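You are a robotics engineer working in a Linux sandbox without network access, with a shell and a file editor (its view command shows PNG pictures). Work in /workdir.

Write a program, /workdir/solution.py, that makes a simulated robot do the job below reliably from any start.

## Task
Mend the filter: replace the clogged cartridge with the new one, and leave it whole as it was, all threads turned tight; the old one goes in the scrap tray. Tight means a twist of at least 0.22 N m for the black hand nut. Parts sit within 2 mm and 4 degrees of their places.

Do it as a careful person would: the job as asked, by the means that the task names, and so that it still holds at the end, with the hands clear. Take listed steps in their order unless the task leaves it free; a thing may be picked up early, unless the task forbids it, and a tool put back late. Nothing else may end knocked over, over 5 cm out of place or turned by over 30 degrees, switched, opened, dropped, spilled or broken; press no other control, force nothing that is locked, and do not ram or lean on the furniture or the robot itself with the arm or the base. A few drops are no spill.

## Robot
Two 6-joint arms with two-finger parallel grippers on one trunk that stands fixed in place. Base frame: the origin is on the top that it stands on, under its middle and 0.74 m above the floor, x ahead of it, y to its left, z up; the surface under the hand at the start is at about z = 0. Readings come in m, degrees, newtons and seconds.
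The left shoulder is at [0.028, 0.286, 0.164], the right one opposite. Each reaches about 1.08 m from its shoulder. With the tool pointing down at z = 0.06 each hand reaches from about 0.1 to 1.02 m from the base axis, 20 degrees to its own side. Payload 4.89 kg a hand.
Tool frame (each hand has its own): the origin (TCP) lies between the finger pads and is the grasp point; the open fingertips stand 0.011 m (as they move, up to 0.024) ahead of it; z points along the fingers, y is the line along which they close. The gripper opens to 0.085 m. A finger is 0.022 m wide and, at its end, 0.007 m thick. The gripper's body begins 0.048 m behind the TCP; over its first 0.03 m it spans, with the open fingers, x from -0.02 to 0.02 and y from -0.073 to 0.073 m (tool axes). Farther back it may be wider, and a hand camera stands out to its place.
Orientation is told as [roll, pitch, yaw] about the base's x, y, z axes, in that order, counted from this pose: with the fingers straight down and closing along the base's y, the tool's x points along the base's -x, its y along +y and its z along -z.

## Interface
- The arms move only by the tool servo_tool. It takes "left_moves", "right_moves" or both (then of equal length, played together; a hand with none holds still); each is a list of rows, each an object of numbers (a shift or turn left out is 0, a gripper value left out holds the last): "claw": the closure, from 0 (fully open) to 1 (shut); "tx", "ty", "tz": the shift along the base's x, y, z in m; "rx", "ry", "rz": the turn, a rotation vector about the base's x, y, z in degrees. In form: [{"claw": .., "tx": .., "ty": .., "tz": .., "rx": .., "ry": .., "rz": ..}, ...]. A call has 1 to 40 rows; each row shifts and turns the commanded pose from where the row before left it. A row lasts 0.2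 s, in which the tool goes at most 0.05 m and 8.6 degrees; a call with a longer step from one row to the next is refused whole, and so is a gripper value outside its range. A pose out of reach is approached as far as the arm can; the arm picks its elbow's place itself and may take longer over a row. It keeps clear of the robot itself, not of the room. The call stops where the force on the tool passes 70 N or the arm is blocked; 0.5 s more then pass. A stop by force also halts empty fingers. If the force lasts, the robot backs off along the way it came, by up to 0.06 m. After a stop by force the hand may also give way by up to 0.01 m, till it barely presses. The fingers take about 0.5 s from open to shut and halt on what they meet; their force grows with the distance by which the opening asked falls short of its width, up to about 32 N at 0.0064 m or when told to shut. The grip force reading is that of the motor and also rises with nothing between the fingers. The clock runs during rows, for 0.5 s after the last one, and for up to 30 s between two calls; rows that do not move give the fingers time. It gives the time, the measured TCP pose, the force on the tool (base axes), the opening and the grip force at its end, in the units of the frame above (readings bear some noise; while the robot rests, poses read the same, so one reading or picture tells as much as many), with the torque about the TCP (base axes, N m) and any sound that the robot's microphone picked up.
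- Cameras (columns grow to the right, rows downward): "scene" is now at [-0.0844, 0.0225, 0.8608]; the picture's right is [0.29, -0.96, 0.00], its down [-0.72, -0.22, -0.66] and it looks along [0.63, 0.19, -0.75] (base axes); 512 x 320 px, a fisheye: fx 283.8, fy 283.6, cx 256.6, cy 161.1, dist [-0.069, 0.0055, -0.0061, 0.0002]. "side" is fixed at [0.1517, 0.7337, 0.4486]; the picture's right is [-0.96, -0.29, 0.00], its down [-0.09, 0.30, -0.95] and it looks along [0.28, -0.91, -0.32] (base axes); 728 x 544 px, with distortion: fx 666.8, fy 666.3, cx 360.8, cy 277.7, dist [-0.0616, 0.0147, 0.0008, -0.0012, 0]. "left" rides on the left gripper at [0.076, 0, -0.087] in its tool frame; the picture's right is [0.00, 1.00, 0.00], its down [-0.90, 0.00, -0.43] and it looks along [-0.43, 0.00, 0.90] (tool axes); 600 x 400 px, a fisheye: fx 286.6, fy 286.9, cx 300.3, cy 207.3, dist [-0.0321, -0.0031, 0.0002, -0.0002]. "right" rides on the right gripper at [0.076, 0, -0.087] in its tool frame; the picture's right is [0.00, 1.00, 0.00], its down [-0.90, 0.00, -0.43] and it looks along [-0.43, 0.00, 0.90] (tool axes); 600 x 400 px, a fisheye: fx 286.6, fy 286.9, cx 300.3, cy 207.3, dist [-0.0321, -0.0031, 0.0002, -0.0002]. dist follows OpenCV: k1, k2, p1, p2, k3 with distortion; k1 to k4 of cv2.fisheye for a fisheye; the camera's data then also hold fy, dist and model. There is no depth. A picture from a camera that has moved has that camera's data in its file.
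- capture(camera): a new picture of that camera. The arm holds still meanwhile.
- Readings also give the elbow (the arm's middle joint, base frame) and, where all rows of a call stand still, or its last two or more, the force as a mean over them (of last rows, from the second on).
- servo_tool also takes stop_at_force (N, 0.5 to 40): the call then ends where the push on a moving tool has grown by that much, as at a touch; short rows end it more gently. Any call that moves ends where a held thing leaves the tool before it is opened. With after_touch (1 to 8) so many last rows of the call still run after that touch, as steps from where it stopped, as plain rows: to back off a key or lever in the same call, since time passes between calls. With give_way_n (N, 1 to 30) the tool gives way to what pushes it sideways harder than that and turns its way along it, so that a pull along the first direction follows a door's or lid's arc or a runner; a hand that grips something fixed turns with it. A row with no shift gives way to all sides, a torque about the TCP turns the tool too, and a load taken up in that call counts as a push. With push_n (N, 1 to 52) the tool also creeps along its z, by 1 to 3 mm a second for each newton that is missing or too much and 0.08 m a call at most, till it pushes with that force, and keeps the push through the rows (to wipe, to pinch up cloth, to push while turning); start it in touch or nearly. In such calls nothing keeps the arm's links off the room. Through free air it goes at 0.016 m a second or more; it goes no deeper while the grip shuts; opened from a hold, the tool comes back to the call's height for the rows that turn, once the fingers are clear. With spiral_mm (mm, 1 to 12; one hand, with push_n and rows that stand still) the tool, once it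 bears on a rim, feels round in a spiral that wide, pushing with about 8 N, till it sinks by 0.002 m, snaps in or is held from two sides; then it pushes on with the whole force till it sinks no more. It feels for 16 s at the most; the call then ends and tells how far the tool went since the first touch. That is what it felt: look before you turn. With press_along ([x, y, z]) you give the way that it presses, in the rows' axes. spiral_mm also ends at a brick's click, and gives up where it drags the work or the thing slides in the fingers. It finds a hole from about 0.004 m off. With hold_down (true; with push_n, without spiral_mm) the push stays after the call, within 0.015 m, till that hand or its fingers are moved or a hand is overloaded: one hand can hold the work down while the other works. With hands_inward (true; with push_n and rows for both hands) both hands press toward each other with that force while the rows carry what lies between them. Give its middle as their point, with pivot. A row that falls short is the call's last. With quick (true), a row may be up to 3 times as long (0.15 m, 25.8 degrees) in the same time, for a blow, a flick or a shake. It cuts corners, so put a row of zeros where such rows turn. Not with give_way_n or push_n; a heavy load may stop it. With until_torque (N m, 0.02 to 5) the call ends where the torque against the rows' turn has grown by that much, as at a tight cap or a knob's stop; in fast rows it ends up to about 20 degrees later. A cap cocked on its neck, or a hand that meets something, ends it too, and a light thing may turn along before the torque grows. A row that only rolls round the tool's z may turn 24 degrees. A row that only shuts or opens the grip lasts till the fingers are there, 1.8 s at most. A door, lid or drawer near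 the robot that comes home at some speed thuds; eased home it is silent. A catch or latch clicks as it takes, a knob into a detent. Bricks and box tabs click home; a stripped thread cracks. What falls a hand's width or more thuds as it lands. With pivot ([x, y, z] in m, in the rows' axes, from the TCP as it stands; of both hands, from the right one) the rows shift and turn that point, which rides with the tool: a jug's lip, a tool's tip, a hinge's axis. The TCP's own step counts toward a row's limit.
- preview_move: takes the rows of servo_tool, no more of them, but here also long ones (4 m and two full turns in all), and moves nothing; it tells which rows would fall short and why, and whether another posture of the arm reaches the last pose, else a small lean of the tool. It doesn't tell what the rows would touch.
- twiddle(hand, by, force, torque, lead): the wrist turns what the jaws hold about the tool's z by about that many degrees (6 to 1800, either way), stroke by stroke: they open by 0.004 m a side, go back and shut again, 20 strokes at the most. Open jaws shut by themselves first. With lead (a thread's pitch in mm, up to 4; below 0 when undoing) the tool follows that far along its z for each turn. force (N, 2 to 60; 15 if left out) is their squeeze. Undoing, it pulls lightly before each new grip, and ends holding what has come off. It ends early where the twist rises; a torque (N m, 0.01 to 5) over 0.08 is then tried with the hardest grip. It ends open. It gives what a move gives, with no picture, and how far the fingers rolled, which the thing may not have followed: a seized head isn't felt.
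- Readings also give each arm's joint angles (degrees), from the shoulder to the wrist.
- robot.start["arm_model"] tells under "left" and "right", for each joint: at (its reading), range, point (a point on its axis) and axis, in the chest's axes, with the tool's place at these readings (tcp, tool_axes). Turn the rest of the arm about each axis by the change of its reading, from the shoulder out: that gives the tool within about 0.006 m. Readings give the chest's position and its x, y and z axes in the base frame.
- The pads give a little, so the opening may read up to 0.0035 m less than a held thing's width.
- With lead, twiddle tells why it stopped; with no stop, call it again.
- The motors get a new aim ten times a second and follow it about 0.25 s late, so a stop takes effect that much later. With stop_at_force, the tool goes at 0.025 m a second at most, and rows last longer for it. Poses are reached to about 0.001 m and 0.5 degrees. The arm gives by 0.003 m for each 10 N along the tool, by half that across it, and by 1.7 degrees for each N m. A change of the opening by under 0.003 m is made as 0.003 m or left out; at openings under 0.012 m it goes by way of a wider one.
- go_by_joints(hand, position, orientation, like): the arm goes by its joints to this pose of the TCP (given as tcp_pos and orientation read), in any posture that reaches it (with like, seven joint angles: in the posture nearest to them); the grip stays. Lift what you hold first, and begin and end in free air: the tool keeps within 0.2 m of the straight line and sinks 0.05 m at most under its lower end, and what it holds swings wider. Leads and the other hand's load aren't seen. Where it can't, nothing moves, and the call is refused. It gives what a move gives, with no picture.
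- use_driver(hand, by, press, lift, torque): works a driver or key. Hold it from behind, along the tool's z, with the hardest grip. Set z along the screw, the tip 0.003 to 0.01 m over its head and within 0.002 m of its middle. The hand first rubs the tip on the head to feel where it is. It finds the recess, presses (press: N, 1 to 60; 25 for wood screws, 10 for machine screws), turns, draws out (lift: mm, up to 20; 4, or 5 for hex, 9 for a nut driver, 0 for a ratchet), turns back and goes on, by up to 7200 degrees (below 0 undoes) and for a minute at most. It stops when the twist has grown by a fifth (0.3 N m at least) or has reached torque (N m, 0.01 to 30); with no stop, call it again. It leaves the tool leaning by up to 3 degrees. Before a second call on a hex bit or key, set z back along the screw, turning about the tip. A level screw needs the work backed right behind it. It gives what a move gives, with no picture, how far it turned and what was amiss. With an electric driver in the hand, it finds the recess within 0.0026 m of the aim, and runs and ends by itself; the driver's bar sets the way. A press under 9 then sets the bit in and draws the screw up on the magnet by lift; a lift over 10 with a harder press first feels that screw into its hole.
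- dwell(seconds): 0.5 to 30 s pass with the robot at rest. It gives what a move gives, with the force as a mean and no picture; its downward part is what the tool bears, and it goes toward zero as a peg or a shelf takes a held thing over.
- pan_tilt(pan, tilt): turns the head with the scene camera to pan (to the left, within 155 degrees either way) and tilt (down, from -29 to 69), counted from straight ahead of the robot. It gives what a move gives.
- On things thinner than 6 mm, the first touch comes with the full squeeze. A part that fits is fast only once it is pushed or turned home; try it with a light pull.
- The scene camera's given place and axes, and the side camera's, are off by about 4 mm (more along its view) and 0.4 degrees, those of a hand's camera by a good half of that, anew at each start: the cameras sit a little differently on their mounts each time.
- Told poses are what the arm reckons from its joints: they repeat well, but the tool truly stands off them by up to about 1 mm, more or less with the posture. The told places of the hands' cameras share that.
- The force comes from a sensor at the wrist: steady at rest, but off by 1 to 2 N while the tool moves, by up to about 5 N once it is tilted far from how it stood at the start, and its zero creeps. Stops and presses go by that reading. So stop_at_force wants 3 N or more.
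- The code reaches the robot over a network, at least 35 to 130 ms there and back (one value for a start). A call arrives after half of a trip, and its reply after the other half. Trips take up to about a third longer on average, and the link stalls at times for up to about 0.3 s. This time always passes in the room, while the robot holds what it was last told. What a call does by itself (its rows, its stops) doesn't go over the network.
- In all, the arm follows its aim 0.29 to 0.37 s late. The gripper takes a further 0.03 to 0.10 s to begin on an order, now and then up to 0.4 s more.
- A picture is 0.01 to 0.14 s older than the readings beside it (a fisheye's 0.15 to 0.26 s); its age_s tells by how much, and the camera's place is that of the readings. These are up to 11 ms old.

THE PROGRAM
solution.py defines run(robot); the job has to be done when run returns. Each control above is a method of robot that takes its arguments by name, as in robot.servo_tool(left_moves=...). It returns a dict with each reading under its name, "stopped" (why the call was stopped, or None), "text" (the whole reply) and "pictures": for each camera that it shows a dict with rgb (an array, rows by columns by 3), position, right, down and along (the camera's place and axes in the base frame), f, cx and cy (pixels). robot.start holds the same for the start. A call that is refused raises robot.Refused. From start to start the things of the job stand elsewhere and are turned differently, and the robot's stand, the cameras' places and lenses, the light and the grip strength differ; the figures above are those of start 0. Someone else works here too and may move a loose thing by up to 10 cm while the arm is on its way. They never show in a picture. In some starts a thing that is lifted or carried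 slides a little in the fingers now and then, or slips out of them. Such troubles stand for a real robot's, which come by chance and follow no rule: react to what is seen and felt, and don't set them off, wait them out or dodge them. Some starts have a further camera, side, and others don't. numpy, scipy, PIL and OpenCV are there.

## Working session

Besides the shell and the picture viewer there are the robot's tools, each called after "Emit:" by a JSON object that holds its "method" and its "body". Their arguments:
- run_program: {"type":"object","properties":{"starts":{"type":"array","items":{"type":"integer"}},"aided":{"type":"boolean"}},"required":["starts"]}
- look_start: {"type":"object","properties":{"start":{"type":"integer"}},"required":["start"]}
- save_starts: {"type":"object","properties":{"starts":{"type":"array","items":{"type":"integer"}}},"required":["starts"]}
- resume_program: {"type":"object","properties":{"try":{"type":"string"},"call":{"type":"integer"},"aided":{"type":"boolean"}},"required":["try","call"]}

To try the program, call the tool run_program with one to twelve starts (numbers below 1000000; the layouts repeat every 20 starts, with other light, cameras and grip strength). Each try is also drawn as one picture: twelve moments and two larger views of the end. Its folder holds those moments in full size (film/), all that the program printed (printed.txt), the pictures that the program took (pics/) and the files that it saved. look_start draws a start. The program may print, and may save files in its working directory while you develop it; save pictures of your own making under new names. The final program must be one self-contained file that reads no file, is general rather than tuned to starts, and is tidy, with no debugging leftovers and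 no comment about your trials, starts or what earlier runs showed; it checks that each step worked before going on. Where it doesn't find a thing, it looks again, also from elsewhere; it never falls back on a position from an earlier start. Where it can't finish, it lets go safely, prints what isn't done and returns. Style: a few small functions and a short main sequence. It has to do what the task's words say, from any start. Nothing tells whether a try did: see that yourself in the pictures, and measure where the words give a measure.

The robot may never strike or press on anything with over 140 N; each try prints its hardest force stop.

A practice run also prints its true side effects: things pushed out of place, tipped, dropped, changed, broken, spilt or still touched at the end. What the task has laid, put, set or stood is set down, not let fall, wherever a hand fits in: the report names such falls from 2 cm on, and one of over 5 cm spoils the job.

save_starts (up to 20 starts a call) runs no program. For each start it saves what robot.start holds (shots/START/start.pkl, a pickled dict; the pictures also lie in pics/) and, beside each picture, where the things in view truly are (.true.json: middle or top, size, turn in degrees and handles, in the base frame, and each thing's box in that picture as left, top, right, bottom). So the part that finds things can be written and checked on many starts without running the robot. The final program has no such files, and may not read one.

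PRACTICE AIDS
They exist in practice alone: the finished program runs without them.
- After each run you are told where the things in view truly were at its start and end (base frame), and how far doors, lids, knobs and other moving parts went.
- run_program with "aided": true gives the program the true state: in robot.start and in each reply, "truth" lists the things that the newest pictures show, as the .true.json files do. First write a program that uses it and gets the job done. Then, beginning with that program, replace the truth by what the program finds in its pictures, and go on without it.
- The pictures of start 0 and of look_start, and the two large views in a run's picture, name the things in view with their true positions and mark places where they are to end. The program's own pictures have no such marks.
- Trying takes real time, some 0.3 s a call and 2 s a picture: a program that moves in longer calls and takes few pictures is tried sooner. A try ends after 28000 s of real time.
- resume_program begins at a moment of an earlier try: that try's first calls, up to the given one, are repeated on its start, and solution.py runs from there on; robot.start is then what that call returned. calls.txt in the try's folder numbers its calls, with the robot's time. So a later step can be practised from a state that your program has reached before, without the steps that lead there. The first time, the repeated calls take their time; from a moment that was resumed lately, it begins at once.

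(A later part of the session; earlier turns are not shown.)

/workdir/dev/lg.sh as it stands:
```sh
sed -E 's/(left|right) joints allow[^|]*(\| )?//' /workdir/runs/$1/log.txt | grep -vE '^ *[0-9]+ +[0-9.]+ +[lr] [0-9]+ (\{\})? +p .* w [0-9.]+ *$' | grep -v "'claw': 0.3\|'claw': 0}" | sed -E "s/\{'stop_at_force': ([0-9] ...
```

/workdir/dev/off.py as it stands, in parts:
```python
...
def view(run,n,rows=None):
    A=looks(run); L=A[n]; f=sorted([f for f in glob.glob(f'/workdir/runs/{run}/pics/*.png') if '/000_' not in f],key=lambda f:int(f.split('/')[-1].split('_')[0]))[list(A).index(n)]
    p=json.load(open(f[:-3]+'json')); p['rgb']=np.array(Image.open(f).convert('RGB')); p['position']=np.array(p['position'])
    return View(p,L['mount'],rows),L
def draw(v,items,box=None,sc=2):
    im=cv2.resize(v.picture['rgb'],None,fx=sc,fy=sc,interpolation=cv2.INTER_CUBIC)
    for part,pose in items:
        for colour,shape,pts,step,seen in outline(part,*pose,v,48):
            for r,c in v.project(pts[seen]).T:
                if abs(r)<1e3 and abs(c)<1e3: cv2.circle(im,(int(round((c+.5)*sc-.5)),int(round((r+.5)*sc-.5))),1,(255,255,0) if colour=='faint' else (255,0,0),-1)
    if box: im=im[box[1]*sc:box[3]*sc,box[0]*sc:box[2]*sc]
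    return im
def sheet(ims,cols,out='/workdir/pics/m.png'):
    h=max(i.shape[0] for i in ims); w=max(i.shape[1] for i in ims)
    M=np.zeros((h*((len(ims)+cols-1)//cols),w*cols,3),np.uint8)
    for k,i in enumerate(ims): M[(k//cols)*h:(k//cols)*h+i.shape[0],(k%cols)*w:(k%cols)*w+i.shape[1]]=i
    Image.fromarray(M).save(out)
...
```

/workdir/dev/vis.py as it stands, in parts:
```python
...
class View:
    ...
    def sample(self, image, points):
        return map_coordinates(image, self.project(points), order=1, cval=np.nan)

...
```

```bash
cd /workdir && sh dev/lg.sh 010_start24 | awk '/> fasten/{f=1} f' | head -120
```

```text
 225 410.5 > fasten nut
 225 410.5 > stand_up nut
 225 410.5 > over_part nut
 228 415.5 l 7 saf6 p [359.6 39.0 166.2] [0.4, 0.2, -21.2] F [0.8, -0.5, 0.4] T [0.06, 0.1, 0.0] w 0.0852 
 230 416.4 match nut 0.96 [360.0 40.1 10.4] ax [0.0 0.0] ERR [ 1.0 0.1 -0.6] tilt 0
 230 416.4 > take_up nut
 231 423.6 l 31 saf6 p [360.2 41.4 25.2] [0.0, 0.0, -21.2] F [-0.2, -0.9, 0.6] T [0.14, -0.03, 0.0] w 0.0852 
 233 424.6 match nut 0.96 [360.1 40.0 10.5] ax [0.0 0.0] ERR [ 1.1 0.0 -0.5] tilt 0
 234 426.3 l 1 {'claw': 1} p [360.2 41.3 25.4] [0.0, 0.0, -21.2] F [-0.2, -1.1, 0.3] T [0.17, -0.01, 0.01] w 0.0367 
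 234 426.3 > put_on nut
 234 426.3 > over_filter
 235 429.0 l 15 p [280.3 2.7 199.0] [0.1, -0.1, -21.2] F [0.6, 0.1, 0.3] T [-0.02, 0.1, 0.01] w 0.0 heard: thud | the held thing left the tool; the commanded pose is now the measured one
 235 429.0 !! Trouble('the nut slipped out of the fingers') [280.3 2.7 199.0 0.1 -0.1 -21.2] 
 235 429.0 > recover
 238 433.6 > fasten nut
 238 433.6 > stand_up nut
 238 433.6 > over_part nut
 238 433.6 > survey
 244 442.6 match nut 1.00 [441.7 -27.9 3.9] ax [0.0 0.0]
 244 442.6 match nut 0.60 [ 347.6 -610.3 25.0] ax [0.0 0.0]
 244 442.6 match nut 0.61 [ 353.7 -566.2 11.2] ax [0.0 0.0]
 244 442.6 match nut 0.40 [ 348.5 -526.1 12.1] ax [0.0 0.0]
 244 442.6 match nut 0.71 [446.1 -27.6 12.0] ax (-180, 0)
 244 442.6 match nut 0.70 [438.7 -27.8 12.0] ax (1, 0)
 244 442.6 match nut 0.68 [460.1 170.2 22.1] ax (-170, 0)
 244 442.6 match nut 0.67 [452.7 168.4 22.3] ax (8, 0)
 244 442.6 search nut 5 8.6s
 247 458.3 l 8 saf6 p [442.2 -28.6 159.1] [-0.1, 0.0, 0.3] F [-0.1, -0.5, 0.3] T [0.07, -0.01, 0.01] w 0.0848 
 249 459.2 match nut 0.86 [442.4 -28.5 3.3] ax [0.0 0.0]
 249 459.2 > take_up nut
 250 466.4 l 31 saf6 p [441.7 -28.1 18.2] [-0.1, 0.0, 0.3] F [0.3, -0.7, 0.7] T [0.1, 0.05, 0.0] w 0.0848 
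 252 467.4 match nut 0.73 [442.1 -28.4 3.4] ax [0.0 0.0]
 253 469.4 l 1 {'claw': 1} p [442.2 -29.3 23.1] [0.0, -0.1, 0.3] F [-0.9, -0.5, 12.4] T [0.1, 0.26, 0.02] w 0.0367 
 253 469.4 > put_on nut
 253 469.4 > over_filter
 253 469.4 > survey
 259 480.4 match filter head 0.86 [210.1 -31.6 10.0] ax (159, 0) ERR [ 1.1 0.4 -66.0] tilt 0
 259 480.4 match filter head 0.72 [119.5 2.9 10.0] ax (-21, 0) ERR [-89.5 34.9 -66.0] tilt 0
 259 480.4 match filter head 0.49 [ 251.1 -548.9 10.0] ax (-136, 0) ERR [ 42.1 -516.9 -66.0] tilt 0
 259 480.4 match filter head 0.42 [ 280.0 -537.0 10.0] ax (-131, 0) ERR [ 71.0 -505.0 -66.0] tilt 0
 259 480.4 search filter head 4 2.1s
 262 487.6 match label 1.00 [210.6 -32.0 10.0] ax (159, 0) ERR [ 1.6 0.0 -66.0] tilt 0
 264 488.8 refine nut 0.86 [211.0 -31.5 178.7] ax [-0.2 -0.2] ERR [ 2.0 -0.5 -7.3] tilt 180
 264 488.8 hold nut [0.86, 0.86, 0.85, 0.88, 0.68, 0.55] [ 0.4 -0.0 -14.8] [ 0.0 -0.0] -> [ 0.3 0.2 -20.3] [-0.0 -0.0] | [211.0 -31.5 178.7] ax [-0.2 -0.2] ERR [ 2.0 -0.5 -7.3] tilt 180
 267 494.4 l 13 saf4 p [210.0 -31.9 166.7] [-0.5, 0.0, -20.6] F [0.1, -0.6, 0.2] T [0.09, 0.02, 0.01] w 0.0367 
 269 496.9 > screw_on
 269 496.9 > over_filter
 272 499.6 match label 1.00 [210.4 -31.8 10.0] ax (159, 0) ERR [ 1.4 0.2 -66.0] tilt 0
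 274 505.9 l 7 saf6 p [210.0 -31.8 168.1] [-0.2, 0.3, 100.8] F [0.7, 0.1, 0.1] T [0.01, 0.1, 0.02] w 0.0592 
 275 507.7 l 1 {'claw': 1} p [209.5 -31.9 168.2] [0.1, 0.4, 100.7] F [-3.0, -1.0, 0.7] T [0.02, 0.11, 0.01] w 0.0367 
 276 508.7 l 1 {'tz': -0.0015} p [209.5 -31.9 168.2] [0.0, 0.4, 100.7] F [-4.0, 0.2, 6.0] T [0.05, 0.08, 0.03] w 0.0367 
 277 517.2 l 39 {'rz': -8, 'tz': -0.0} {'until_torque': 0.12} p [209.8 -31.7 167.6] [0.0, -0.2, 148.7] F [-2.9, -3.2, 2.7] T [0.08, 0.17, 0.02] w 0.0367 
 279 522.5 l 1 saf6 p [209.3 -31.4 167.0] [0.1, 0.1, 100.6] F [0.7, -0.3, 0.1] T [0.05, 0.09, 0.01] w 0.06 
 280 524.3 l 1 {'claw': 1} p [209.2 -31.5 167.1] [-0.3, 0.1, 101.1] F [-0.2, -0.6, 0.2] T [0.05, -0.01, 0.0] w 0.0381 
 281 525.3 l 1 {'tz': -0.0015} p [209.2 -31.5 167.1] [-0.3, 0.1, 101.1] F [-0.2, 0.3, 2.2] T [0.0, 0.05, -0.01] w 0.0381 
 282 533.9 l 39 {'rz': -8, 'tz': -0.0} {'until_torque': 0.12} p [209.1 -31.6 166.0] [-0.4, 0.0, 148.5] F [0.8, -0.9, 3.6] T [0.06, 0.12, 0.03] w 0.0376 
 284 538.8 l 1 saf6 p [210.6 -32.1 165.4] [-0.3, 0.3, 100.6] F [0.3, -0.8, 0.3] T [0.12, 0.05, 0.02] w 0.0597 
 285 540.5 l 1 {'claw': 1} p [209.5 -32.4 165.4] [0.0, 0.4, 100.6] F [-2.6, -2.0, 1.2] T [0.17, 0.11, 0.01] w 0.0376 
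 286 541.5 l 1 {'tz': -0.0015} p [209.5 -32.4 165.4] [0.0, 0.4, 100.6] F [-2.6, -1.1, 3.2] T [0.14, 0.16, 0.02] w 0.0376 
 287 550.0 l 39 {'rz': -8, 'tz': -0.0} {'until_torque': 0.12} p [209.6 -31.9 164.9] [-0.2, 0.1, 148.6] F [0.0, -1.4, 3.7] T [0.18, 0.1, 0.04] w 0.0376 
 289 554.9 l 1 saf6 p [210.3 -32.1 164.7] [0.0, -0.2, 100.6] F [0.1, -0.2, -0.1] T [0.03, 0.02, 0.0] w 0.0597 
 290 556.7 l 1 {'claw': 1} p [209.4 -31.4 164.8] [0.2, -0.2, 100.6] F [-2.8, -1.4, 0.9] T [0.08, 0.11, 0.0] w 0.0372 
 291 557.6 l 1 {'tz': -0.0015} p [209.4 -31.4 164.8] [0.1, -0.2, 100.6] F [-3.7, -0.4, 5.6] T [0.12, 0.08, 0.01] w 0.0372 
 292 566.2 l 39 {'rz': -8, 'tz': -0.0} {'until_torque': 0.12} p [209.6 -31.7 163.6] [0.0, -0.5, 148.5] F [-2.5, -1.0, 1.9] T [0.02, 0.13, 0.01] w 0.0367 
 294 571.1 l 1 saf6 p [210.0 -31.5 163.0] [0.0, -0.1, 100.6] F [0.3, -0.1, 0.0] T [0.02, 0.04, 0.01] w 0.06 
 295 572.2 l 1 {'claw': 1} p [209.5 -31.5 163.4] [0.1, 0.3, 100.6] F [0.0, -0.4, 0.4] T [0.07, 0.0, 0.01] w 0.0381 
 296 573.2 l 1 {'tz': -0.0015} p [209.6 -31.6 163.2] [0.0, 0.3, 100.6] F [-0.1, 0.1, 3.0] T [0.09, 0.0, 0.01] w 0.0381 
 297 581.7 l 39 {'rz': -8, 'tz': -0.0} {'until_torque': 0.12} p [209.4 -31.8 162.2] [-0.1, 0.0, 148.6] F [-3.0, -1.1, 1.4] T [0.13, 0.07, 0.02] w 0.0381 
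 299 586.6 l 1 saf6 p [210.1 -31.5 161.9] [-0.1, 0.1, 100.8] F [0.6, 0.4, 0.5] T [-0.05, 0.09, -0.01] w 0.06 
 300 587.8 l 1 {'claw': 1} p [209.3 -31.7 161.8] [-0.1, 0.1, 100.7] F [0.0, 0.0, 0.3] T [0.02, 0.0, 0.0] w 0.0376 
 301 588.7 l 1 {'tz': -0.0015} p [209.3 -31.7 161.8] [-0.1, 0.1, 100.8] F [0.1, 0.7, 2.7] T [0.02, 0.08, 0.0] w 0.0376 
 302 597.3 l 39 {'rz': -8, 'tz': -0.0} {'until_torque': 0.12} p [209.3 -31.6 161.1] [-0.2, -0.2, 148.6] F [0.5, -1.1, 0.1] T [0.16, 0.08, 0.01] w 0.0376 
 304 602.2 l 1 saf6 p [209.4 -31.5 160.8] [0.1, -0.1, 100.7] F [-0.1, -0.5, 0.0] T [0.08, 0.0, 0.01] w 0.0597 
 305 603.9 l 1 {'claw': 1} p [209.5 -31.6 161.0] [0.2, 0.1, 100.6] F [-3.4, -1.7, 0.1] T [0.13, 0.06, 0.01] w 0.0376 
 306 604.9 l 1 {'tz': -0.0015} p [209.4 -31.6 160.9] [0.1, 0.2, 100.6] F [-0.8, -0.5, 2.4] T [0.08, 0.03, 0.01] w 0.0376 
 307 613.4 l 39 {'rz': -8, 'tz': -0.0} {'until_torque': 0.12} p [209.2 -31.7 159.8] [-0.2, 0.0, 148.2] F [-3.6, -0.7, 3.3] T [0.09, 0.08, -0.02] w 0.0367 
 309 618.8 l 1 saf6 p [209.3 -31.7 160.4] [0.0, 0.1, 100.6] F [1.3, -0.6, 0.7] T [0.11, 0.2, 0.0] w 0.06 
 310 620.6 l 1 {'claw': 1} p [209.4 -31.7 160.5] [0.0, 0.1, 100.6] F [1.6, -0.6, 0.4] T [0.12, 0.25, 0.0] w 0.0381 
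 311 621.6 l 1 {'tz': -0.0015} p [209.4 -31.8 160.5] [0.0, 0.1, 100.6] F [0.5, -0.4, 4.9] T [0.16, 0.17, -0.02] w 0.0381 
 312 630.9 l 39 {'rz': -8, 'tz': -0.0} {'until_torque': 0.12} p [209.3 -32.0 159.2] [-0.2, -0.3, 148.4] F [-2.4, 0.0, 4.3] T [-0.02, 0.13, 0.01] w 0.0381 
 314 636.2 l 1 saf6 p [210.4 -31.5 159.9] [-0.1, 0.1, 100.8] F [0.3, -0.2, -0.2] T [0.04, 0.04, 0.0] w 0.06 
 315 637.4 l 1 {'claw': 1} p [209.4 -31.8 160.0] [0.2, 0.1, 100.4] F [-2.8, -0.7, 0.5] T [0.12, 0.11, 0.0] w 0.0376 
 316 638.3 l 1 {'tz': -0.0015} p [209.4 -31.8 159.9] [0.1, 0.2, 100.4] F [-2.9, -0.7, 3.0] T [0.1, 0.11, 0.01] w 0.0376 
 317 647.0 l 39 {'rz': -8, 'tz': -0.0} {'until_torque': 0.12} p [209.4 -32.0 158.9] [0.0, -0.2, 148.3] F [-3.0, -1.4, 0.8] T [0.06, 0.11, 0.02] w 0.0372 
 319 652.3 l 1 saf6 p [209.4 -31.9 160.3] [0.1, 0.0, 100.5] F [0.9, 0.3, -0.6] T [-0.02, 0.14, 0.0] w 0.0592 
 320 653.4 l 1 {'claw': 1} p [209.6 -31.9 160.3] [0.1, 0.0, 100.5] F [0.7, -0.3, 0.7] T [0.05, 0.17, -0.01] w 0.0376 
 321 654.4 l 1 {'tz': -0.0015} p [209.6 -31.9 160.3] [0.1, 0.0, 100.5] F [0.5, 0.6, 4.8] T [0.08, 0.2, -0.01] w 0.0376 
 322 662.9 l 39 {'rz': -8, 'tz': -0.0} {'until_torque': 0.12} p [209.4 -32.0 159.1] [-0.3, -0.3, 148.2] F [0.0, 0.0, 3.9] T [0.14, 0.12, 0.02] w 0.0367 
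 324 667.8 l 1 saf6 p [210.3 -31.6 160.3] [-0.1, 0.0, 100.9] F [0.3, 0.2, 0.1] T [-0.01, 0.07, 0.0] w 0.06 
 325 669.8 l 1 {'claw': 1} p [209.6 -32.0 160.4] [0.2, 0.0, 100.9] F [-2.6, -0.3, 0.8] T [-0.04, 0.12, -0.01] w 0.0381 
 326 670.7 l 1 {'tz': -0.0015} p [209.6 -32.0 160.4] [0.2, 0.0, 100.9] F [-3.2, 0.7, 6.0] T [-0.02, 0.28, -0.04] w 0.0381 
 327 679.3 l 39 {'rz': -8, 'tz': -0.0} {'until_torque': 0.12} p [209.6 -31.9 159.4] [0.0, -0.2, 148.8] F [-3.2, -0.2, 3.4] T [0.08, 0.11, 0.03] w 0.0381 
 329 684.6 l 1 saf6 p [209.4 -31.8 160.3] [0.0, 0.0, 100.6] F [0.7, 0.6, 0.3] T [-0.07, 0.11, 0.0] w 0.06 
 330 686.4 l 1 {'claw': 1} p [209.5 -31.8 160.3] [0.0, 0.0, 100.6] F [0.8, 0.8, 0.1] T [-0.1, 0.13, 0.0] w 0.0372 
 331 687.3 l 1 {'tz': -0.0015} p [209.5 -31.8 160.3] [0.0, 0.0, 100.6] F [0.3, 0.7, 2.6] T [-0.02, 0.11, 0.01] w 0.0372 
 332 695.9 l 39 {'rz': -8, 'tz': -0.0} {'until_torque': 0.12} p [209.5 -32.2 159.5] [-0.2, -0.2, 148.4] F [0.5, -0.4, 4.2] T [0.09, 0.11, 0.02] w 0.0367 
 332 695.9 !! Trouble('the nut does not draw tight') [ 209.5 -32.2 159.5 -0.2 -0.2 -211.6] 
 332 695.9 > recover
 334 698.4 > fasten nut
 334 698.4 > take_off nut
 334 698.4 > over_filter
 337 705.7 match label 1.00 [210.7 -32.1 10.0] ax (159, 0) ERR [ 1.7 -0.1 -66.0] tilt 0
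 337 705.7 > unscrew
 339 712.4 l 8 saf6 p [210.1 -32.3 159.8] [0.0, -0.2, 148.5] F [1.2, 0.0, 0.7] T [0.02, 0.2, 0.0] w 0.0592 
 340 714.1 l 1 {'claw': 1} p [210.0 -32.3 160.1] [0.1, -0.2, 148.5] F [1.1, -0.2, 1.2] T [0.02, 0.14, 0.0] w 0.0367 
 341 715.1 l 1 {'tz': -0.004} p [210.0 -32.3 160.1] [0.1, -0.2, 148.5] F [0.2, 2.2, 11.3] T [0.09, 0.29, 0.0] w 0.0367 
 342 721.0 l 26 {'rz': 12, 'tz': 0.0} p [209.8 -32.1 158.2] [0.5, -0.1, 100.4] F [-2.8, 0.3, 6.2] T [-0.15, 0.15, -0.04] w 0.0367 
 343 722.0 l 1 {'tz': 0.004} p [209.6 -32.4 159.2] [0.5, -0.4, 100.5] F [-2.5, -0.5, 0.4] T [0.0, 0.1, 0.01] w 0.0367 
 345 726.9 l 1 saf6 p [210.1 -32.0 161.8] [0.3, 0.2, 148.5] F [1.1, -0.4, 0.1] T [0.08, 0.15, 0.0] w 0.06 
 346 728.9 l 1 {'claw': 1} p [210.3 -32.0 161.7] [0.3, 0.2, 148.5] F [0.6, -0.5, -0.2] T [0.09, 0.1, 0.01] w 0.0381 
 347 729.8 l 1 {'tz': 0} p [210.3 -32.0 161.7] [0.3, 0.2, 148.5] F [0.4, -0.4, 0.1] T [0.08, 0.07, 0.01] w 0.0381 
 348 733.2 l 13 {'rz': 24, 'tz': 0.0001} p [209.8 -32.7 162.4] [0.4, 0.1, 100.7] F [-1.9, -0.9, -0.5] T [-0.02, 0.13, 0.0] w 0.0381 
 350 738.1 l 1 saf6 p [210.7 -31.4 162.5] [0.2, 0.0, 148.7] F [1.0, 0.2, 0.4] T [-0.01, 0.16, -0.01] w 0.06 
 351 739.2 l 1 {'claw': 1} p [210.4 -31.9 162.7] [0.3, 0.0, 149.1] F [-0.7, -1.5, 1.2] T [-0.12, 0.13, 0.01] w 0.0376 
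 352 740.2 l 1 {'tz': 0} p [210.4 -31.9 162.7] [0.3, 0.0, 149.1] F [-0.5, -1.7, 1.2] T [-0.09, 0.15, 0.01] w 0.0376 
 353 743.5 l 13 {'rz': 24, 'tz': 0.0001} p [209.2 -32.4 163.5] [0.2, 0.1, 101.3] F [-1.3, -4.8, 0.5] T [-0.06, 0.2, 0.0] w 0.0376 
 355 748.8 l 1 saf6 p [210.4 -32.2 164.1] [0.0, 0.0, 148.4] F [1.2, -0.2, 0.8] T [0.07, 0.18, -0.01] w 0.0597 
 356 750.6 l 1 {'claw': 1} p [210.4 -32.2 164.1] [0.0, 0.0, 148.4] F [1.6, 0.1, 0.8] T [0.02, 0.23, -0.01] w 0.0376 
 357 751.6 l 1 {'tz': 0} p [210.4 -32.2 164.1] [0.0, 0.0, 148.4] F [1.4, 0.0, 0.9] T [0.04, 0.21, -0.01] w 0.0376 
 358 754.9 l 13 {'rz': 24, 'tz': 0.0001} p [209.6 -32.7 164.7] [0.2, 0.3, 101.0] F [-2.6, -4.4, -0.7] T [-0.08, 0.17, 0.01] w 0.0376 
```

```bash
cd /workdir && sh dev/lg.sh 010_start2 | awk '/> remove bell/{f=1} /> fasten/{f=0} f' | cut -c1-230 | head -190
```

```text
 122 228.1 > remove bell
 122 228.1 > take_off bell
 122 228.1 > over_filter
 125 233.7 match label 1.00 [236.9 -65.5 10.0] ax (-151, 0) ERR [ 0.9 0.5 -66.0] tilt 0
 127 239.5 l 15 saf6 p [236.7 -65.0 126.2] [0.1, 0.1, 29.0] F [-0.1, -0.9, 0.0] T [0.12, -0.01, 0.0] w 0.0852 
 128 241.3 l 1 {'claw': 1} p [236.6 -64.9 126.4] [0.1, 0.1, 29.0] F [-0.4, -0.7, -0.1] T [0.1, -0.05, 0.01] w 0.0579 
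 129 243.1 > set_down bell
 131 247.0 l 15 p [ 401.0 -120.2 198.8] [-0.1, 0.1, 29.0] F [0.5, -1.1, 0.2] T [0.14, 0.06, 0.01] w 0.018 heard: thud | the held thing left the tool; the commanded pose is now the measured one
 131 247.0 !! Trouble('the bell slipped out of the fingers') [ 401.0 -120.2 198.8 -0.1 0.1 29.0] 
 131 247.0 > recover
 134 251.7 > remove bell
 134 251.7 > stand_up bell
 134 251.7 > over_part bell
 134 251.7 > survey
 140 260.7 match bell 0.47 [233.9 -81.7 50.6] ax [0.0 0.0] ERR [-166.1 39.3 -0.4] tilt 0
 140 260.7 match bell 0.32 [222.1 -74.8 51.6] ax [0.0 0.0] ERR [-177.9 46.2 0.6] tilt 0
 140 260.7 match bell 0.73 [ 400.2 -120.8 50.5] ax [0.0 0.0] ERR [ 0.2 0.2 -0.5] tilt 0
 140 260.7 match bell 0.43 [243.1 -49.1 59.1] ax [0.0 0.0] ERR [-156.9 71.9 8.1] tilt 0
 140 260.7 match bell 0.45 [228.1 -69.2 33.8] ax (30, 0) ERR [-171.9 51.8 -17.2] tilt 0
 140 260.7 match bell 0.60 [ 388.0 -624.0 31.1] ax (107, 0) ERR [ -12.0 -503.0 -19.9] tilt 0
 140 260.7 match bell 0.38 [234.1 -44.0 34.8] ax (95, 0) ERR [-165.9 77.0 -16.2] tilt 0
 140 260.7 match bell 0.26 [254.0 -37.7 31.1] ax (69, 0) ERR [-146.0 83.3 -19.9] tilt 0
 140 260.7 search bell 7 3.9s
 144 270.3 match bell 0.74 [ 400.3 -120.5 51.3] ax [0.0 0.0] ERR [0.3 0.5 0.3] tilt 0
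 144 270.3 > scrap clogged cartridge
 144 270.3 > take_off clogged cartridge
 144 270.3 > over_filter
 147 274.6 match label 1.00 [236.8 -65.5 10.0] ax (-151, 0) ERR [ 0.8 0.5 -66.0] tilt 0
 149 280.6 l 16 saf6 p [237.1 -65.6 123.3] [0.2, -0.1, 28.5] F [0.2, -1.1, 0.5] T [0.15, 0.03, 0.0] w 0.0849 
 150 282.6 l 1 {'claw': 1} p [237.1 -65.6 123.5] [0.2, -0.1, 28.5] F [0.7, -0.4, 2.8] T [0.08, 0.11, 0.01] w 0.042 
 151 284.4 > find_tray
 152 284.4 preview: left hand would fall short: row 7, 8, 9, 10 (row 7: the arm would meet the other arm; short by 0.031 m and 3.0
 156 289.6 patch 1.28446511627907 (367.20001220703125, -290.4000244140625) None
 160 294.4 patch 1.1706046511627908 (370.4000244140625, -296.800048828125) [0.371, -0.302, 0.015]
 160 294.4 > set_down clogged cartridge
 163 302.0 l 15 saf6 p [ 370.6 -296.9 124.1] [-0.2, -0.1, -0.2] F [0.1, -0.7, 0.1] T [0.08, 0.0, 0.01] w 0.042 
 165 303.0 refine clogged cartridge 0.74 [ 371.2 -295.9 78.3] ax [-0.1 0.2] ERR [ 1.2 1.1 -1.7] tilt 0
 165 303.0 hold clogged cartridge [0.74, 0.76, 0.76, 0.56, 0.59, 0.32] [ -0.3 0.0 -44.3] [0.1 0.0] -> [ 0.4 1.2 -46.1] [0.0 0.0] | [ 371.2 -295.9 78.3] ax [-0.1 0.2] ERR [ 1.2 1.1 -1.7] tilt 0
 167 307.7 l 15 saf4 p [ 369.7 -297.8 95.7] [0.3, -0.1, -0.2] F [0.0, -0.4, 1.0] T [0.03, 0.01, 0.01] w 0.042 TOUCH
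 169 310.7 > over_part clogged cartridge
 173 313.5 match clogged cartridge 0.85 [ 369.6 -296.5 50.5] ax [0.0 0.0] ERR [ 0.6 1.5 -0.5] tilt 0
 173 313.5 > find_tray
 174 313.5 preview: left hand would fall short: row 3, 4, 5, 6, 7, 8 (row 3: the arm would meet the other arm; short by 0.006 m an
 175 313.5 preview: left hand would fall short: row 3, 4 (row 3: the arm would meet the other arm; short by 0.006 m and 0.0 degree
 176 313.5 preview: left hand would fall short: row 3, 4 (row 3: the arm would meet the other arm; short by 0.006 m and 0.0 degree
 177 313.5 preview: left hand would fall short: row 3, 4 (row 3: the arm would meet the other arm; short by 0.006 m and 0.0 degree
 178 313.5 preview: left hand would fall short: row 3, 4 (row 3: the arm would meet the other arm; short by 0.006 m and 0.0 degree
 179 313.5 preview: left hand would fall short: row 3, 4 (row 3: the arm would meet the other arm; short by 0.006 m and 0.0 degree
 180 313.5 preview: left hand would fall short: row 3, 4 (row 3: the arm would meet the other arm; short by 0.006 m and 0.0 degree
 181 313.5 preview: left hand would fall short: row 3, 4 (row 3: the arm would meet the other arm; short by 0.006 m and 0.0 degree
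 182 313.5 preview: left hand would fall short: row 3, 4 (row 3: the arm would meet the other arm; short by 0.006 m and 0.0 degree
 182 313.5 !! Trouble('the scrap tray is nowhere to be seen') [ 370.6 -296.9 132.5 -0.2 -0.1 -0.2] 
 182 313.5 > recover
 184 316.8 > scrap clogged cartridge
 184 316.8 > over_part clogged cartridge
 187 321.1 l 8 saf6 p [ 369.5 -296.7 132.9] [-0.1, 0.0, -0.2] F [0.0, -0.8, 0.4] T [0.09, -0.02, 0.01] w 0.0852 
 189 322.0 match clogged cartridge 0.85 [ 369.6 -296.6 50.4] ax [0.0 0.0] ERR [ 0.6 1.4 -0.6] tilt 0
 189 322.0 > find_tray
 190 322.0 preview: left hand would fall short: row 5, 6, 7, 8, 9 (row 5: the arm would meet the other arm; short by 0.041 m and 0
 194 329.2 patch 1.3038139534883721 (368.4000244140625, -292.800048828125) None
 198 334.0 patch 1.1066046511627907 (370.4000244140625, -296.800048828125) [0.371, -0.302, 0.015]
 198 334.0 > refit new cartridge
 198 334.0 > stand_up new cartridge
 198 334.0 > over_part new cartridge
 202 339.1 match new cartridge 0.79 [374.1 82.1 54.3] ax [0.0 0.0] ERR [ 1.1 1.1 -2.7] tilt 0
 202 339.1 > take_up new cartridge
 203 346.1 l 30 saf6 p [374.1 81.3 96.3] [0.1, -0.3, 0.2] F [0.4, -0.8, 0.7] T [0.1, 0.05, 0.01] w 0.0852 
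 205 347.1 match new cartridge 0.83 [374.2 81.9 55.6] ax [0.0 0.0] ERR [ 1.2 0.9 -1.4] tilt 0
 206 349.6 l 1 {'claw': 1} p [374.1 81.3 96.5] [0.1, -0.3, 0.2] F [0.4, -1.0, 0.3] T [0.12, 0.05, 0.01] w 0.0408 
 206 349.6 > put_on new cartridge
 206 349.6 > over_filter
 209 354.6 match label 1.00 [235.9 -65.1 10.0] ax (-151, 0) ERR [ -0.1 0.9 -66.0] tilt 0
 211 355.8 refine new cartridge 0.76 [237.0 -64.8 218.3] ax [0.1 0.5] ERR [ 1.0 1.2 -1.7] tilt 1
 211 355.8 hold new cartridge [0.76, 0.76, 0.77, 0.49, 0.53, 0.36] [ -0.2 0.0 -40.9] [0.3 0.0] -> [ -0.1 0.8 -44.5] [0.3 0.0] | [237.0 -64.8 218.3] ax [0.1 0.5] ERR [ 1.0 1.2 -1.7] tilt 1
 214 366.9 l 40 saf4 p [236.5 -65.5 159.1] [0.0, -0.2, 28.5] F [0.3, -0.7, -0.7] T [0.09, 0.05, 0.01] w 0.0405 
 215 371.0 l 17 saf4 p [236.7 -65.6 121.6] [0.0, -0.2, 28.5] F [0.6, -0.9, 0.7] T [0.11, 0.05, 0.01] w 0.0405 TOUCH
 217 373.6 > check_seated new cartridge
 219 375.9 l 1 {'claw': 0.7} p [235.9 -64.2 174.1] [0.0, -0.2, 28.5] F [0.5, -0.9, -0.4] T [0.11, 0.06, 0.0] w 0.0255 
 220 379.0 l 12 saf4 p [236.0 -66.1 149.7] [0.1, -0.2, 28.5] F [0.7, -0.2, 1.3] T [0.01, 0.1, 0.01] w 0.0252 TOUCH
 222 381.4 > refit bell
 222 381.4 > stand_up bell
 222 381.4 > over_part bell
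 226 385.4 match bell 0.63 [ 400.9 -120.2 50.3] ax [0.0 0.0] ERR [ 0.9 0.8 -0.7] tilt 0
 226 385.4 > take_up bell
 227 392.5 l 30 saf6 p [ 402.0 -120.5 93.7] [0.1, -0.1, 28.4] F [0.0, -0.1, 0.4] T [-0.01, 0.0, 0.01] w 0.0852 
 229 393.5 match bell 0.74 [ 400.9 -119.9 51.5] ax [0.0 0.0] ERR [0.9 1.1 0.5] tilt 0
 230 395.7 l 1 {'claw': 1} p [ 401.9 -120.5 94.2] [0.1, -0.1, 28.4] F [0.5, -0.5, 0.4] T [0.06, 0.05, 0.01] w 0.0579 
 230 395.7 > put_on bell
 230 395.7 > over_filter
 233 400.4 match label 1.00 [236.3 -65.4 10.0] ax (-151, 0) ERR [ 0.3 0.6 -66.0] tilt 0
 235 401.7 refine bell 0.65 [235.2 -65.0 223.7] ax [0.1 0.2] ERR [1.2 1.0 0.7] tilt 0
 235 401.7 hold bell [0.65, 0.69, 0.6, 0.48, 0.38, 0.39] [ -0.8 0.0 -42.5] [0.1 0.0] -> [ -0.7 0.7 -42.4] [0.1 0.0] | [235.2 -65.0 223.7] ax [0.1 0.2] ERR [1.2 1.0 0.7] tilt 0
 238 412.8 l 40 saf4 p [237.2 -65.6 161.2] [-0.1, 0.0, 29.4] F [-0.1, -0.6, -0.5] T [0.09, -0.01, 0.01] w 0.0579 
 239 416.0 l 17 saf4 p [237.4 -65.5 134.0] [0.0, 0.1, 29.4] F [0.6, -0.4, 1.2] T [0.07, 0.08, 0.0] w 0.0579 TOUCH
 240 421.0 l 21 {'rx': 0.8, 'ry': 0.0} {'push_n': 5} p [238.0 -65.4 133.7] [0.3, -0.1, 29.3] F [0.6, 0.8, 6.1] T [0.01, -0.04, 0.01] w 0.0579 
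 241 422.1 l 6 saf4 p [237.8 -65.3 133.7] [0.3, 0.0, 29.3] F [0.6, -0.5, 1.3] T [0.07, 0.01, 0.01] w 0.0579 TOUCH
 242 427.1 l 21 {'rx': 1.6, 'ry': 0.0} {'push_n': 5} p [237.7 -64.8 133.7] [0.5, -0.6, 28.8] F [2.2, 0.5, 6.8] T [0.35, 0.07, -0.05] w 0.0579 
 243 428.2 l 6 saf4 p [237.6 -65.0 133.6] [0.4, -0.4, 28.8] F [0.9, -0.2, 1.4] T [0.09, 0.13, 0.0] w 0.0579 TOUCH
 244 433.2 l 21 {'rx': 2.4, 'ry': 0.0} {'push_n': 5} p [237.2 -64.4 133.6] [0.8, -0.5, 28.8] F [-0.9, 1.6, 7.4] T [0.44, 0.03, 0.06] w 0.0579 
 245 434.0 l 6 saf4 p [237.2 -65.2 133.3] [0.4, -0.4, 28.7] F [0.4, -0.5, 1.1] T [-0.01, 0.01, 0.0] w 0.0579 TOUCH
 247 436.4 > check_seated bell
 249 438.7 l 1 {'claw': 0.7} p [236.3 -65.7 181.8] [0.0, -0.1, 28.7] F [0.1, -0.3, 0.0] T [0.02, 0.0, 0.0] w 0.0252 
 250 441.1 l 12 saf4 p [236.2 -65.9 166.1] [0.0, -0.1, 28.7] F [0.5, -0.2, 1.4] T [0.04, 0.08, 0.01] w 0.0252 TOUCH
 252 443.4 !! Trouble('the bell is not on its seat') [235.9 -64.7 182.3 0.1 0.2 28.7] 
 252 443.4 > recover
 254 445.6 > refit bell
 254 445.6 > take_off bell
 254 445.6 > over_filter
 257 448.3 match label 1.00 [236.8 -65.4 10.0] ax (-151, 0) ERR [ 0.8 0.6 -66.0] tilt 0
 259 454.1 l 15 saf6 p [236.7 -65.6 126.3] [-0.1, -0.3, 29.2] F [0.3, -0.4, 0.3] T [0.04, 0.04, 0.01] w 0.0852 
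 260 456.2 l 1 {'claw': 1} p [236.6 -65.6 126.5] [0.1, 0.0, 29.2] F [0.6, 0.4, 3.8] T [-0.05, 0.11, -0.01] w 0.0579 
 261 457.9 > put_on bell
 261 457.9 > over_filter
 264 461.2 match label 1.00 [236.2 -65.6 10.0] ax (-151, 0) ERR [ 0.2 0.4 -66.0] tilt 0
 266 462.5 refine bell 0.42 [235.8 -64.8 223.1] ax [0.3 0.1] ERR [ 0.8 1.2 -7.9] tilt 1
 266 462.5 hold bell [0.42, 0.49, 0.51, 0.4, 0.38, 0.43] [ -0.1 0.0 -43.3] [ 0.3 -0.0] -> [ 0.8 0.8 -40.3] [-0.9 -0.5] | [236.4 -64.7 226.4] ax [-0.5 -0.9] ERR [ 1.4 1.3 -4.6] tilt 1
 269 473.7 l 40 saf4 p [236.5 -65.6 159.0] [-0.6, 0.9, 28.7] F [-0.1, -0.5, -0.3] T [0.06, -0.02, 0.01] w 0.0579 
 270 477.4 l 17 saf4 p [237.0 -65.3 126.2] [-0.6, 0.9, 28.7] F [0.7, -0.4, 1.1] T [-0.01, 0.07, 0.01] w 0.0579 TOUCH
 272 479.8 > check_seated bell
 274 482.1 l 1 {'claw': 0.7} p [236.6 -65.8 181.9] [0.0, 0.0, 28.7] F [0.4, -0.1, -0.1] T [0.0, 0.06, 0.0] w 0.0252 
 275 484.6 l 12 saf4 p [236.6 -65.7 165.7] [0.1, 0.0, 28.7] F [0.2, 0.4, 1.4] T [-0.04, 0.04, 0.0] w 0.0252 TOUCH
 277 486.9 !! Trouble('the bell is not on its seat') [235.4 -64.6 182.3 0.0 0.0 28.7] 
 277 486.9 > recover
 279 489.1 > refit bell
 279 489.1 > take_off bell
 279 489.1 > over_filter
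 282 491.8 match label 1.00 [236.6 -65.3 10.0] ax (-151, 0) ERR [ 0.6 0.7 -66.0] tilt 0
 284 497.6 l 15 saf6 p [236.8 -65.2 125.8] [0.0, 0.0, 28.7] F [0.7, -0.3, 0.1] T [0.04, 0.08, -0.01] w 0.0852 
 285 499.6 l 1 {'claw': 1} p [236.7 -65.4 126.6] [0.1, 0.0, 28.7] F [0.3, -0.6, 2.8] T [0.08, 0.04, 0.0] w 0.0579 
 286 501.4 > put_on bell
 286 501.4 > over_filter
 289 504.8 match label 1.00 [236.7 -65.2 10.0] ax (-151, 0) ERR [ 0.7 0.8 -66.0] tilt 0
 291 505.9 refine bell 0.49 [236.4 -63.4 223.2] ax [-0.0 -0.0] ERR [ 0.4 1.6 -7.8] tilt 3
 291 505.9 hold bell [0.49, 0.48, 0.48, 0.45, 0.37, 0.36] [ -0.2 0.0 -42.8] [0.0 0.0] -> [ 0.6 1.2 -43.9] [-0.0 -0.0] | [236.4 -63.4 223.2] ax [-0.0 -0.0] ERR [ 0.4 1.6 -7.8] tilt 3
 294 517.1 l 40 saf4 p [237.3 -66.1 163.4] [0.0, 0.0, 28.7] F [0.3, -0.1, -0.5] T [0.0, 0.04, 0.0] w 0.0567 
 295 519.9 l 17 saf4 p [237.5 -66.5 141.3] [0.0, 0.0, 28.7] F [0.2, -0.2, 0.6] T [0.02, 0.04, 0.0] w 0.0567 TOUCH
 296 524.5 l 3 {} {'push_n': 8, 'spiral_mm': 4} p [236.2 -66.5 126.8] [-0.2, 0.1, 28.7] F [0.3, 0.0, 0.5] T [-0.01, 0.04, 0.01] w 0.0567 the left tool went since the first touch: [-0.0017, -0.0002, -0.0143] | it sank and bears aga
 297 525.7 l 3 saf4 p [236.2 -66.5 126.8] [-0.2, 0.1, 28.7] F [-0.1, -0.1, 0.8] T [0.0, -0.01, 0.01] w 0.0567 TOUCH
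 299 528.0 > check_seated bell
 301 530.5 l 1 {'claw': 0.7} p [236.2 -64.4 181.6] [0.1, -0.2, 28.7] F [-0.1, -0.1, 0.1] T [0.02, 0.0, -0.01] w 0.0252 
 302 533.0 l 12 saf4 p [236.5 -64.6 166.0] [0.2, -0.1, 28.7] F [0.2, -0.4, 1.2] T [0.06, 0.02, -0.01] w 0.0252 TOUCH
 304 535.3 !! Trouble('the bell is not on its seat') [236.2 -64.4 182.3 -0.3 0.1 28.7] 
 304 535.3 > recover
 306 537.4 > refit bell
 306 537.4 > take_off bell
 306 537.4 > over_filter
 309 540.2 match label 1.00 [236.6 -65.1 10.0] ax (-151, 0) ERR [ 0.6 0.9 -66.0] tilt 0
 311 546.0 l 15 saf6 p [236.3 -65.0 125.4] [0.3, -0.1, 28.7] F [0.1, -0.3, 0.1] T [0.04, 0.02, 0.01] w 0.0852 
 312 547.8 l 1 {'claw': 1} p [236.2 -65.3 126.4] [0.3, -0.3, 28.7] F [1.3, -0.5, 3.2] T [0.1, -0.02, -0.02] w 0.0573 
 313 549.6 > put_on bell
 313 549.6 > over_filter
 316 553.1 match label 1.00 [236.7 -65.3 10.0] ax (-151, 0) ERR [ 0.7 0.7 -66.0] tilt 0
 318 554.3 refine bell 0.59 [236.3 -64.6 227.9] ax [-0.0 -0.1] ERR [ 1.3 1.4 -4.1] tilt 2
 318 554.3 hold bell [0.59, 0.53, 0.53, 0.4, 0.37, 0.38] [ 0.2 -0.0 -42.4] [0.1 0.0] -> [ -0.5 0.6 -39.7] [0.1 0.0] | [236.3 -64.6 227.9] ax [-0.0 -0.1] ERR [ 1.3 1.4 -4.1] tilt 2
 321 565.5 l 40 saf4 p [237.6 -66.3 158.5] [0.1, -0.2, 29.2] F [-0.1, -0.3, -0.6] T [0.04, -0.02, 0.0] w 0.0573 
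 322 569.2 l 17 saf4 p [237.5 -66.3 126.2] [0.0, -0.2, 29.2] F [0.4, -0.6, 0.6] T [0.01, 0.0, 0.01] w 0.0573 TOUCH
 323 574.4 l 21 {'rx': 0.8, 'ry': 0.0} {'push_n': 5} p [237.6 -65.8 126.2] [0.1, -0.4, 29.3] F [-1.9, 0.8, 5.8] T [-0.03, -0.23, 0.06] w 0.0573 
 324 575.6 l 4 saf4 p [237.8 -65.7 126.1] [0.0, -0.3, 29.3] F [0.0, 0.0, 1.2] T [-0.03, -0.01, 0.02] w 0.0573 TOUCH
 325 580.5 l 21 {'rx': 1.6, 'ry': 0.0} {'push_n': 5} p [237.9 -65.3 125.9] [0.4, -0.7, 29.0] F [2.2, 0.0, 4.5] T [0.34, -0.08, 0.04] w 0.0567 
 326 581.6 l 4 saf4 p [238.0 -65.3 125.8] [0.4, -0.7, 29.0] F [0.0, -2.1, 1.4] T [0.29, -0.21, 0.04] w 0.0567 TOUCH
 327 586.6 l 21 {'rx': 2.4, 'ry': 0.0} {'push_n': 5} p [237.9 -65.5 120.7] [0.4, -0.5, 28.7] F [2.3, 1.4, 0.1] T [0.18, -0.28, -0.02] w 0.0567 
 328 588.0 l 2 saf4 p [237.5 -65.0 118.6] [0.2, -0.4, 28.7] F [0.1, -0.6, 0.9] T [0.05, -0.04, 0.0] w 0.0567 TOUCH
 330 590.3 > check_seated bell
 332 592.6 l 1 {'claw': 0.7} p [237.0 -65.3 182.5] [0.1, 0.0, 28.7] F [0.1, -0.7, -0.2] T [0.09, 0.01, -0.02] w 0.0255 
 333 595.8 l 12 saf4 p [237.0 -65.2 158.0] [0.1, 0.0, 28.7] F [-0.3, 0.1, 1.2] T [0.02, -0.02, 0.0] w 0.0255 TOUCH
```

```bash
cd /workdir && cat > /tmp/a.py <<'EOF'
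exec(open('/workdir/dev/off.py').read())
r='010_start24'; ims=[]
for n in (230,233,249,252,264):
    v,L=view(r,n); ims.append(draw(v,[],(200,100,400,330),2))
v,L=view(r,244); ims.append(v.picture['rgb'][:,100:500])
sheet(ims,3)
EOF
python3 /tmp/a.py
```

```text
(no output)
```

View /workdir/pics/m.png

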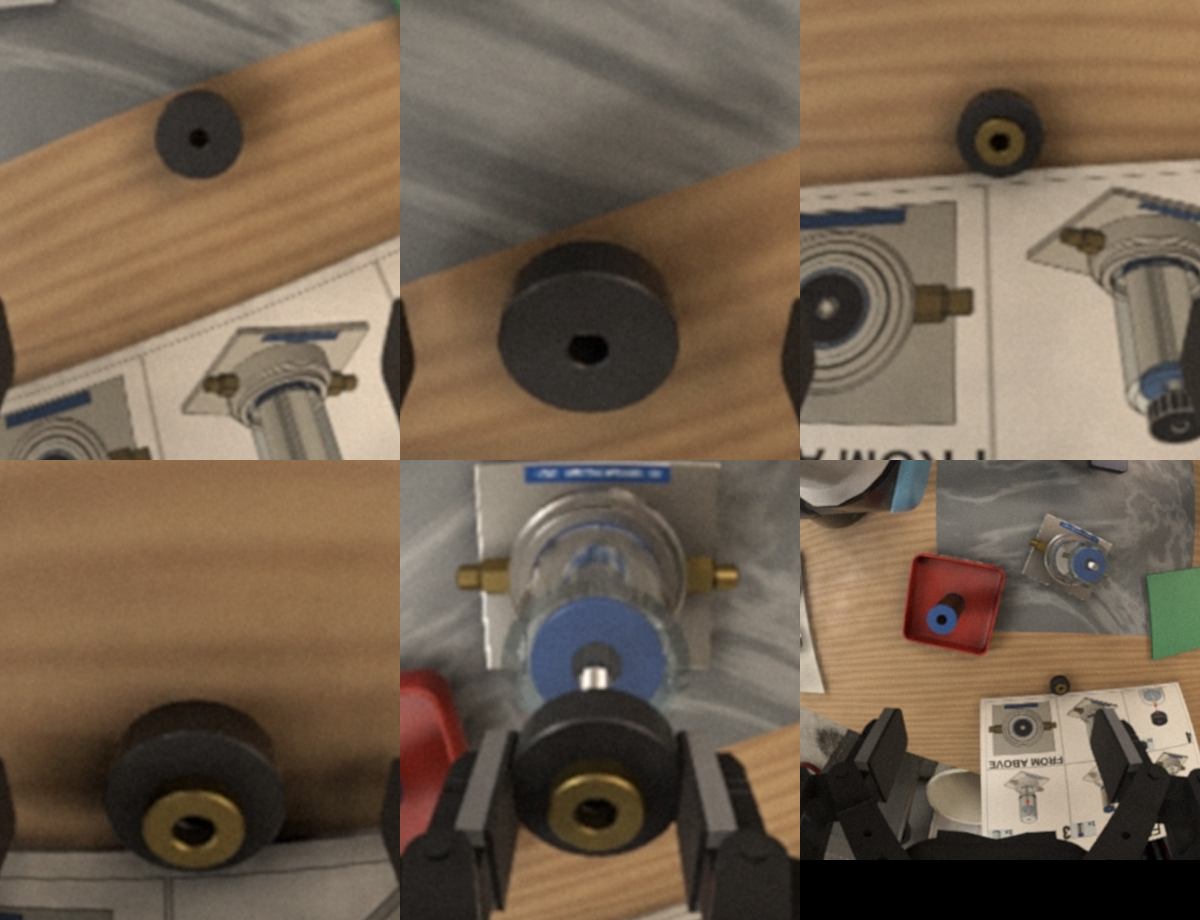

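```bash
cd /workdir && for s in 21 24 28 30; do echo == $s; sh dev/lg.sh 010_start$s | awk '/> put_on bell/{f=1} /> fasten/{f=0} f' | grep -E "hold|push_n|TOUCH|label" | cut -c1-200; done; cat > /tmp/a.py <<'EOF'
exec(open('/workdir/dev/off.py').read())
r='010_start2'; ims=[]
for n in (147,233):
    v,L=view(r,n)
    # rectify at z=0.04
    g=np.mgrid[-0.06:0.06:0.0002,-0.06:0.06:0.0002]; 
    P=np.stack([g[0]+0.2368,g[1]-0.0655,0*g[0]+0.04],-1)
    im=np.stack([v.sample(v.picture['rgb'][...,c].astype(float),P) for c in range(3)],-1)
    im=np.nan_to_num(im).astype(np.uint8).copy()
    for rad in (29,30,31): 
        for a in range(0,360,15): cv2.circle(im,(int(300+rad*5*np.cos(np.radians(a))),int(300+rad*5*np.sin(np.radians(a)))),1,(255,0,0),-1)
    ims.append(im)
sheet(ims,2)
EOF
python3 /tmp/a.py
```

```text
== 21
 208 374.5 match label 0.98 [354.6 -34.5 10.0] ax (133, 0) ERR [ -0.4 0.5 -66.0] tilt 0
 210 375.7 hold bell [0.65, 0.63, 0.47, 0.38, 0.34, 0.37] [ -0.8 -0.0 -42.5] [-0.2 0.0] -> [ -1.1 0.3 -42.0] [-0.2 -0.0] | [354.1 -33.1 224.4] ax [-0.3 0.2] ERR [ 0.1 -0.1 1.4] tilt 0
 214 390.6 l 17 saf4 p [354.9 -34.9 126.3] [0.4, 0.0, -46.6] F [-0.1, -0.1, 1.5] T [-0.01, 0.01, 0.02] w 0.0579 TOUCH
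 219 398.4 l 12 saf4 p [353.9 -34.4 158.0] [-0.1, -0.1, -46.6] F [0.3, -0.4, 1.5] T [0.04, 0.02, 0.0] w 0.0253 TOUCH
== 24
 212 384.2 match label 1.00 [210.7 -31.6 10.0] ax (159, 0) ERR [ 1.7 0.4 -66.0] tilt 0
 214 385.4 hold bell [0.65, 0.63, 0.51, 0.48, 0.47, 0.43] [ -0.7 -0.0 -42.6] [0.3 0.0] -> [ -0.8 0.8 -43.3] [0.3 0.0] | [209.8 -30.6 223.9] ax [0.2 0.1] ERR [ 1.8 -0.6 0.9] tilt 0
 218 400.5 l 17 saf4 p [210.9 -32.6 126.5] [0.2, -0.5, -21.2] F [0.6, 0.0, 0.9] T [0.0, 0.06, 0.0] w 0.058 TOUCH
 223 408.1 l 12 saf4 p [210.2 -31.5 158.2] [-0.1, 0.0, -21.2] F [-0.3, -0.3, 2.3] T [0.11, 0.03, 0.0] w 0.0257 TOUCH
== 28
 235 427.3 match label 0.99 [411.5 23.4 10.0] ax (145, 0) ERR [ 0.5 -1.6 -66.0] tilt 0
 237 428.5 hold bell [0.71, 0.69, 0.43, 0.72, 0.37, 0.46] [ -1.1 -0.0 -42.7] [0.0 0.0] -> [ 0.2 -0.5 -42.1] [0.1 0.0] | [411.4 23.8 224.0] ax [-0.1 -0.1] ERR [ 1.4 -1.2 1.0] tilt 0
 241 441.9 l 17 saf4 p [411.3 23.8 147.0] [-0.3, -0.2, -33.0] F [0.0, 1.0, -1.4] T [-0.06, -0.07, 0.0] w 0.058 TOUCH
 242 452.8 l 3 {} {'push_n': 8, 'spiral_mm': 4} p [411.5 24.1 126.0] [0.5, -0.5, -32.3] F [-0.4, 0.6, 0.2] T [-0.05, -0.09, 0.0] w 0.058 the left tool went since the first touch: [0.0001, 0.0005, -0.0
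 243 454.0 l 3 saf4 p [411.5 24.1 126.0] [0.4, -0.6, -32.3] F [-0.8, 0.5, 0.4] T [-0.07, -0.12, 0.0] w 0.058 TOUCH
 248 461.6 l 12 saf4 p [411.3 23.0 157.6] [-0.1, -0.1, -32.3] F [-0.3, 0.2, 0.6] T [-0.03, -0.06, 0.0] w 0.0251 TOUCH
== 30
 231 412.7 match label 1.00 [396.1 54.8 10.0] ax (-151, 0)
 233 413.8 hold bell [0.75, 0.79, 0.52, 0.62, 0.56, 0.43] [ 0.3 0.0 -42.5] [ 0.1 -0.0] -> [ 0.2 -0.9 -42.4] [0.2 0.0] | [396.3 53.7 224.4] ax [0.0 0.1]
 237 428.7 l 17 saf4 p [395.9 56.1 126.0] [0.0, -0.1, 28.2] F [0.5, -0.1, 0.9] T [0.01, 0.04, 0.01] w 0.0581 TOUCH
 242 436.2 l 12 saf4 p [396.3 54.8 157.6] [0.0, -0.1, 28.2] F [-0.8, 0.0, 2.1] T [0.0, -0.04, 0.01] w 0.0253 TOUCH
```

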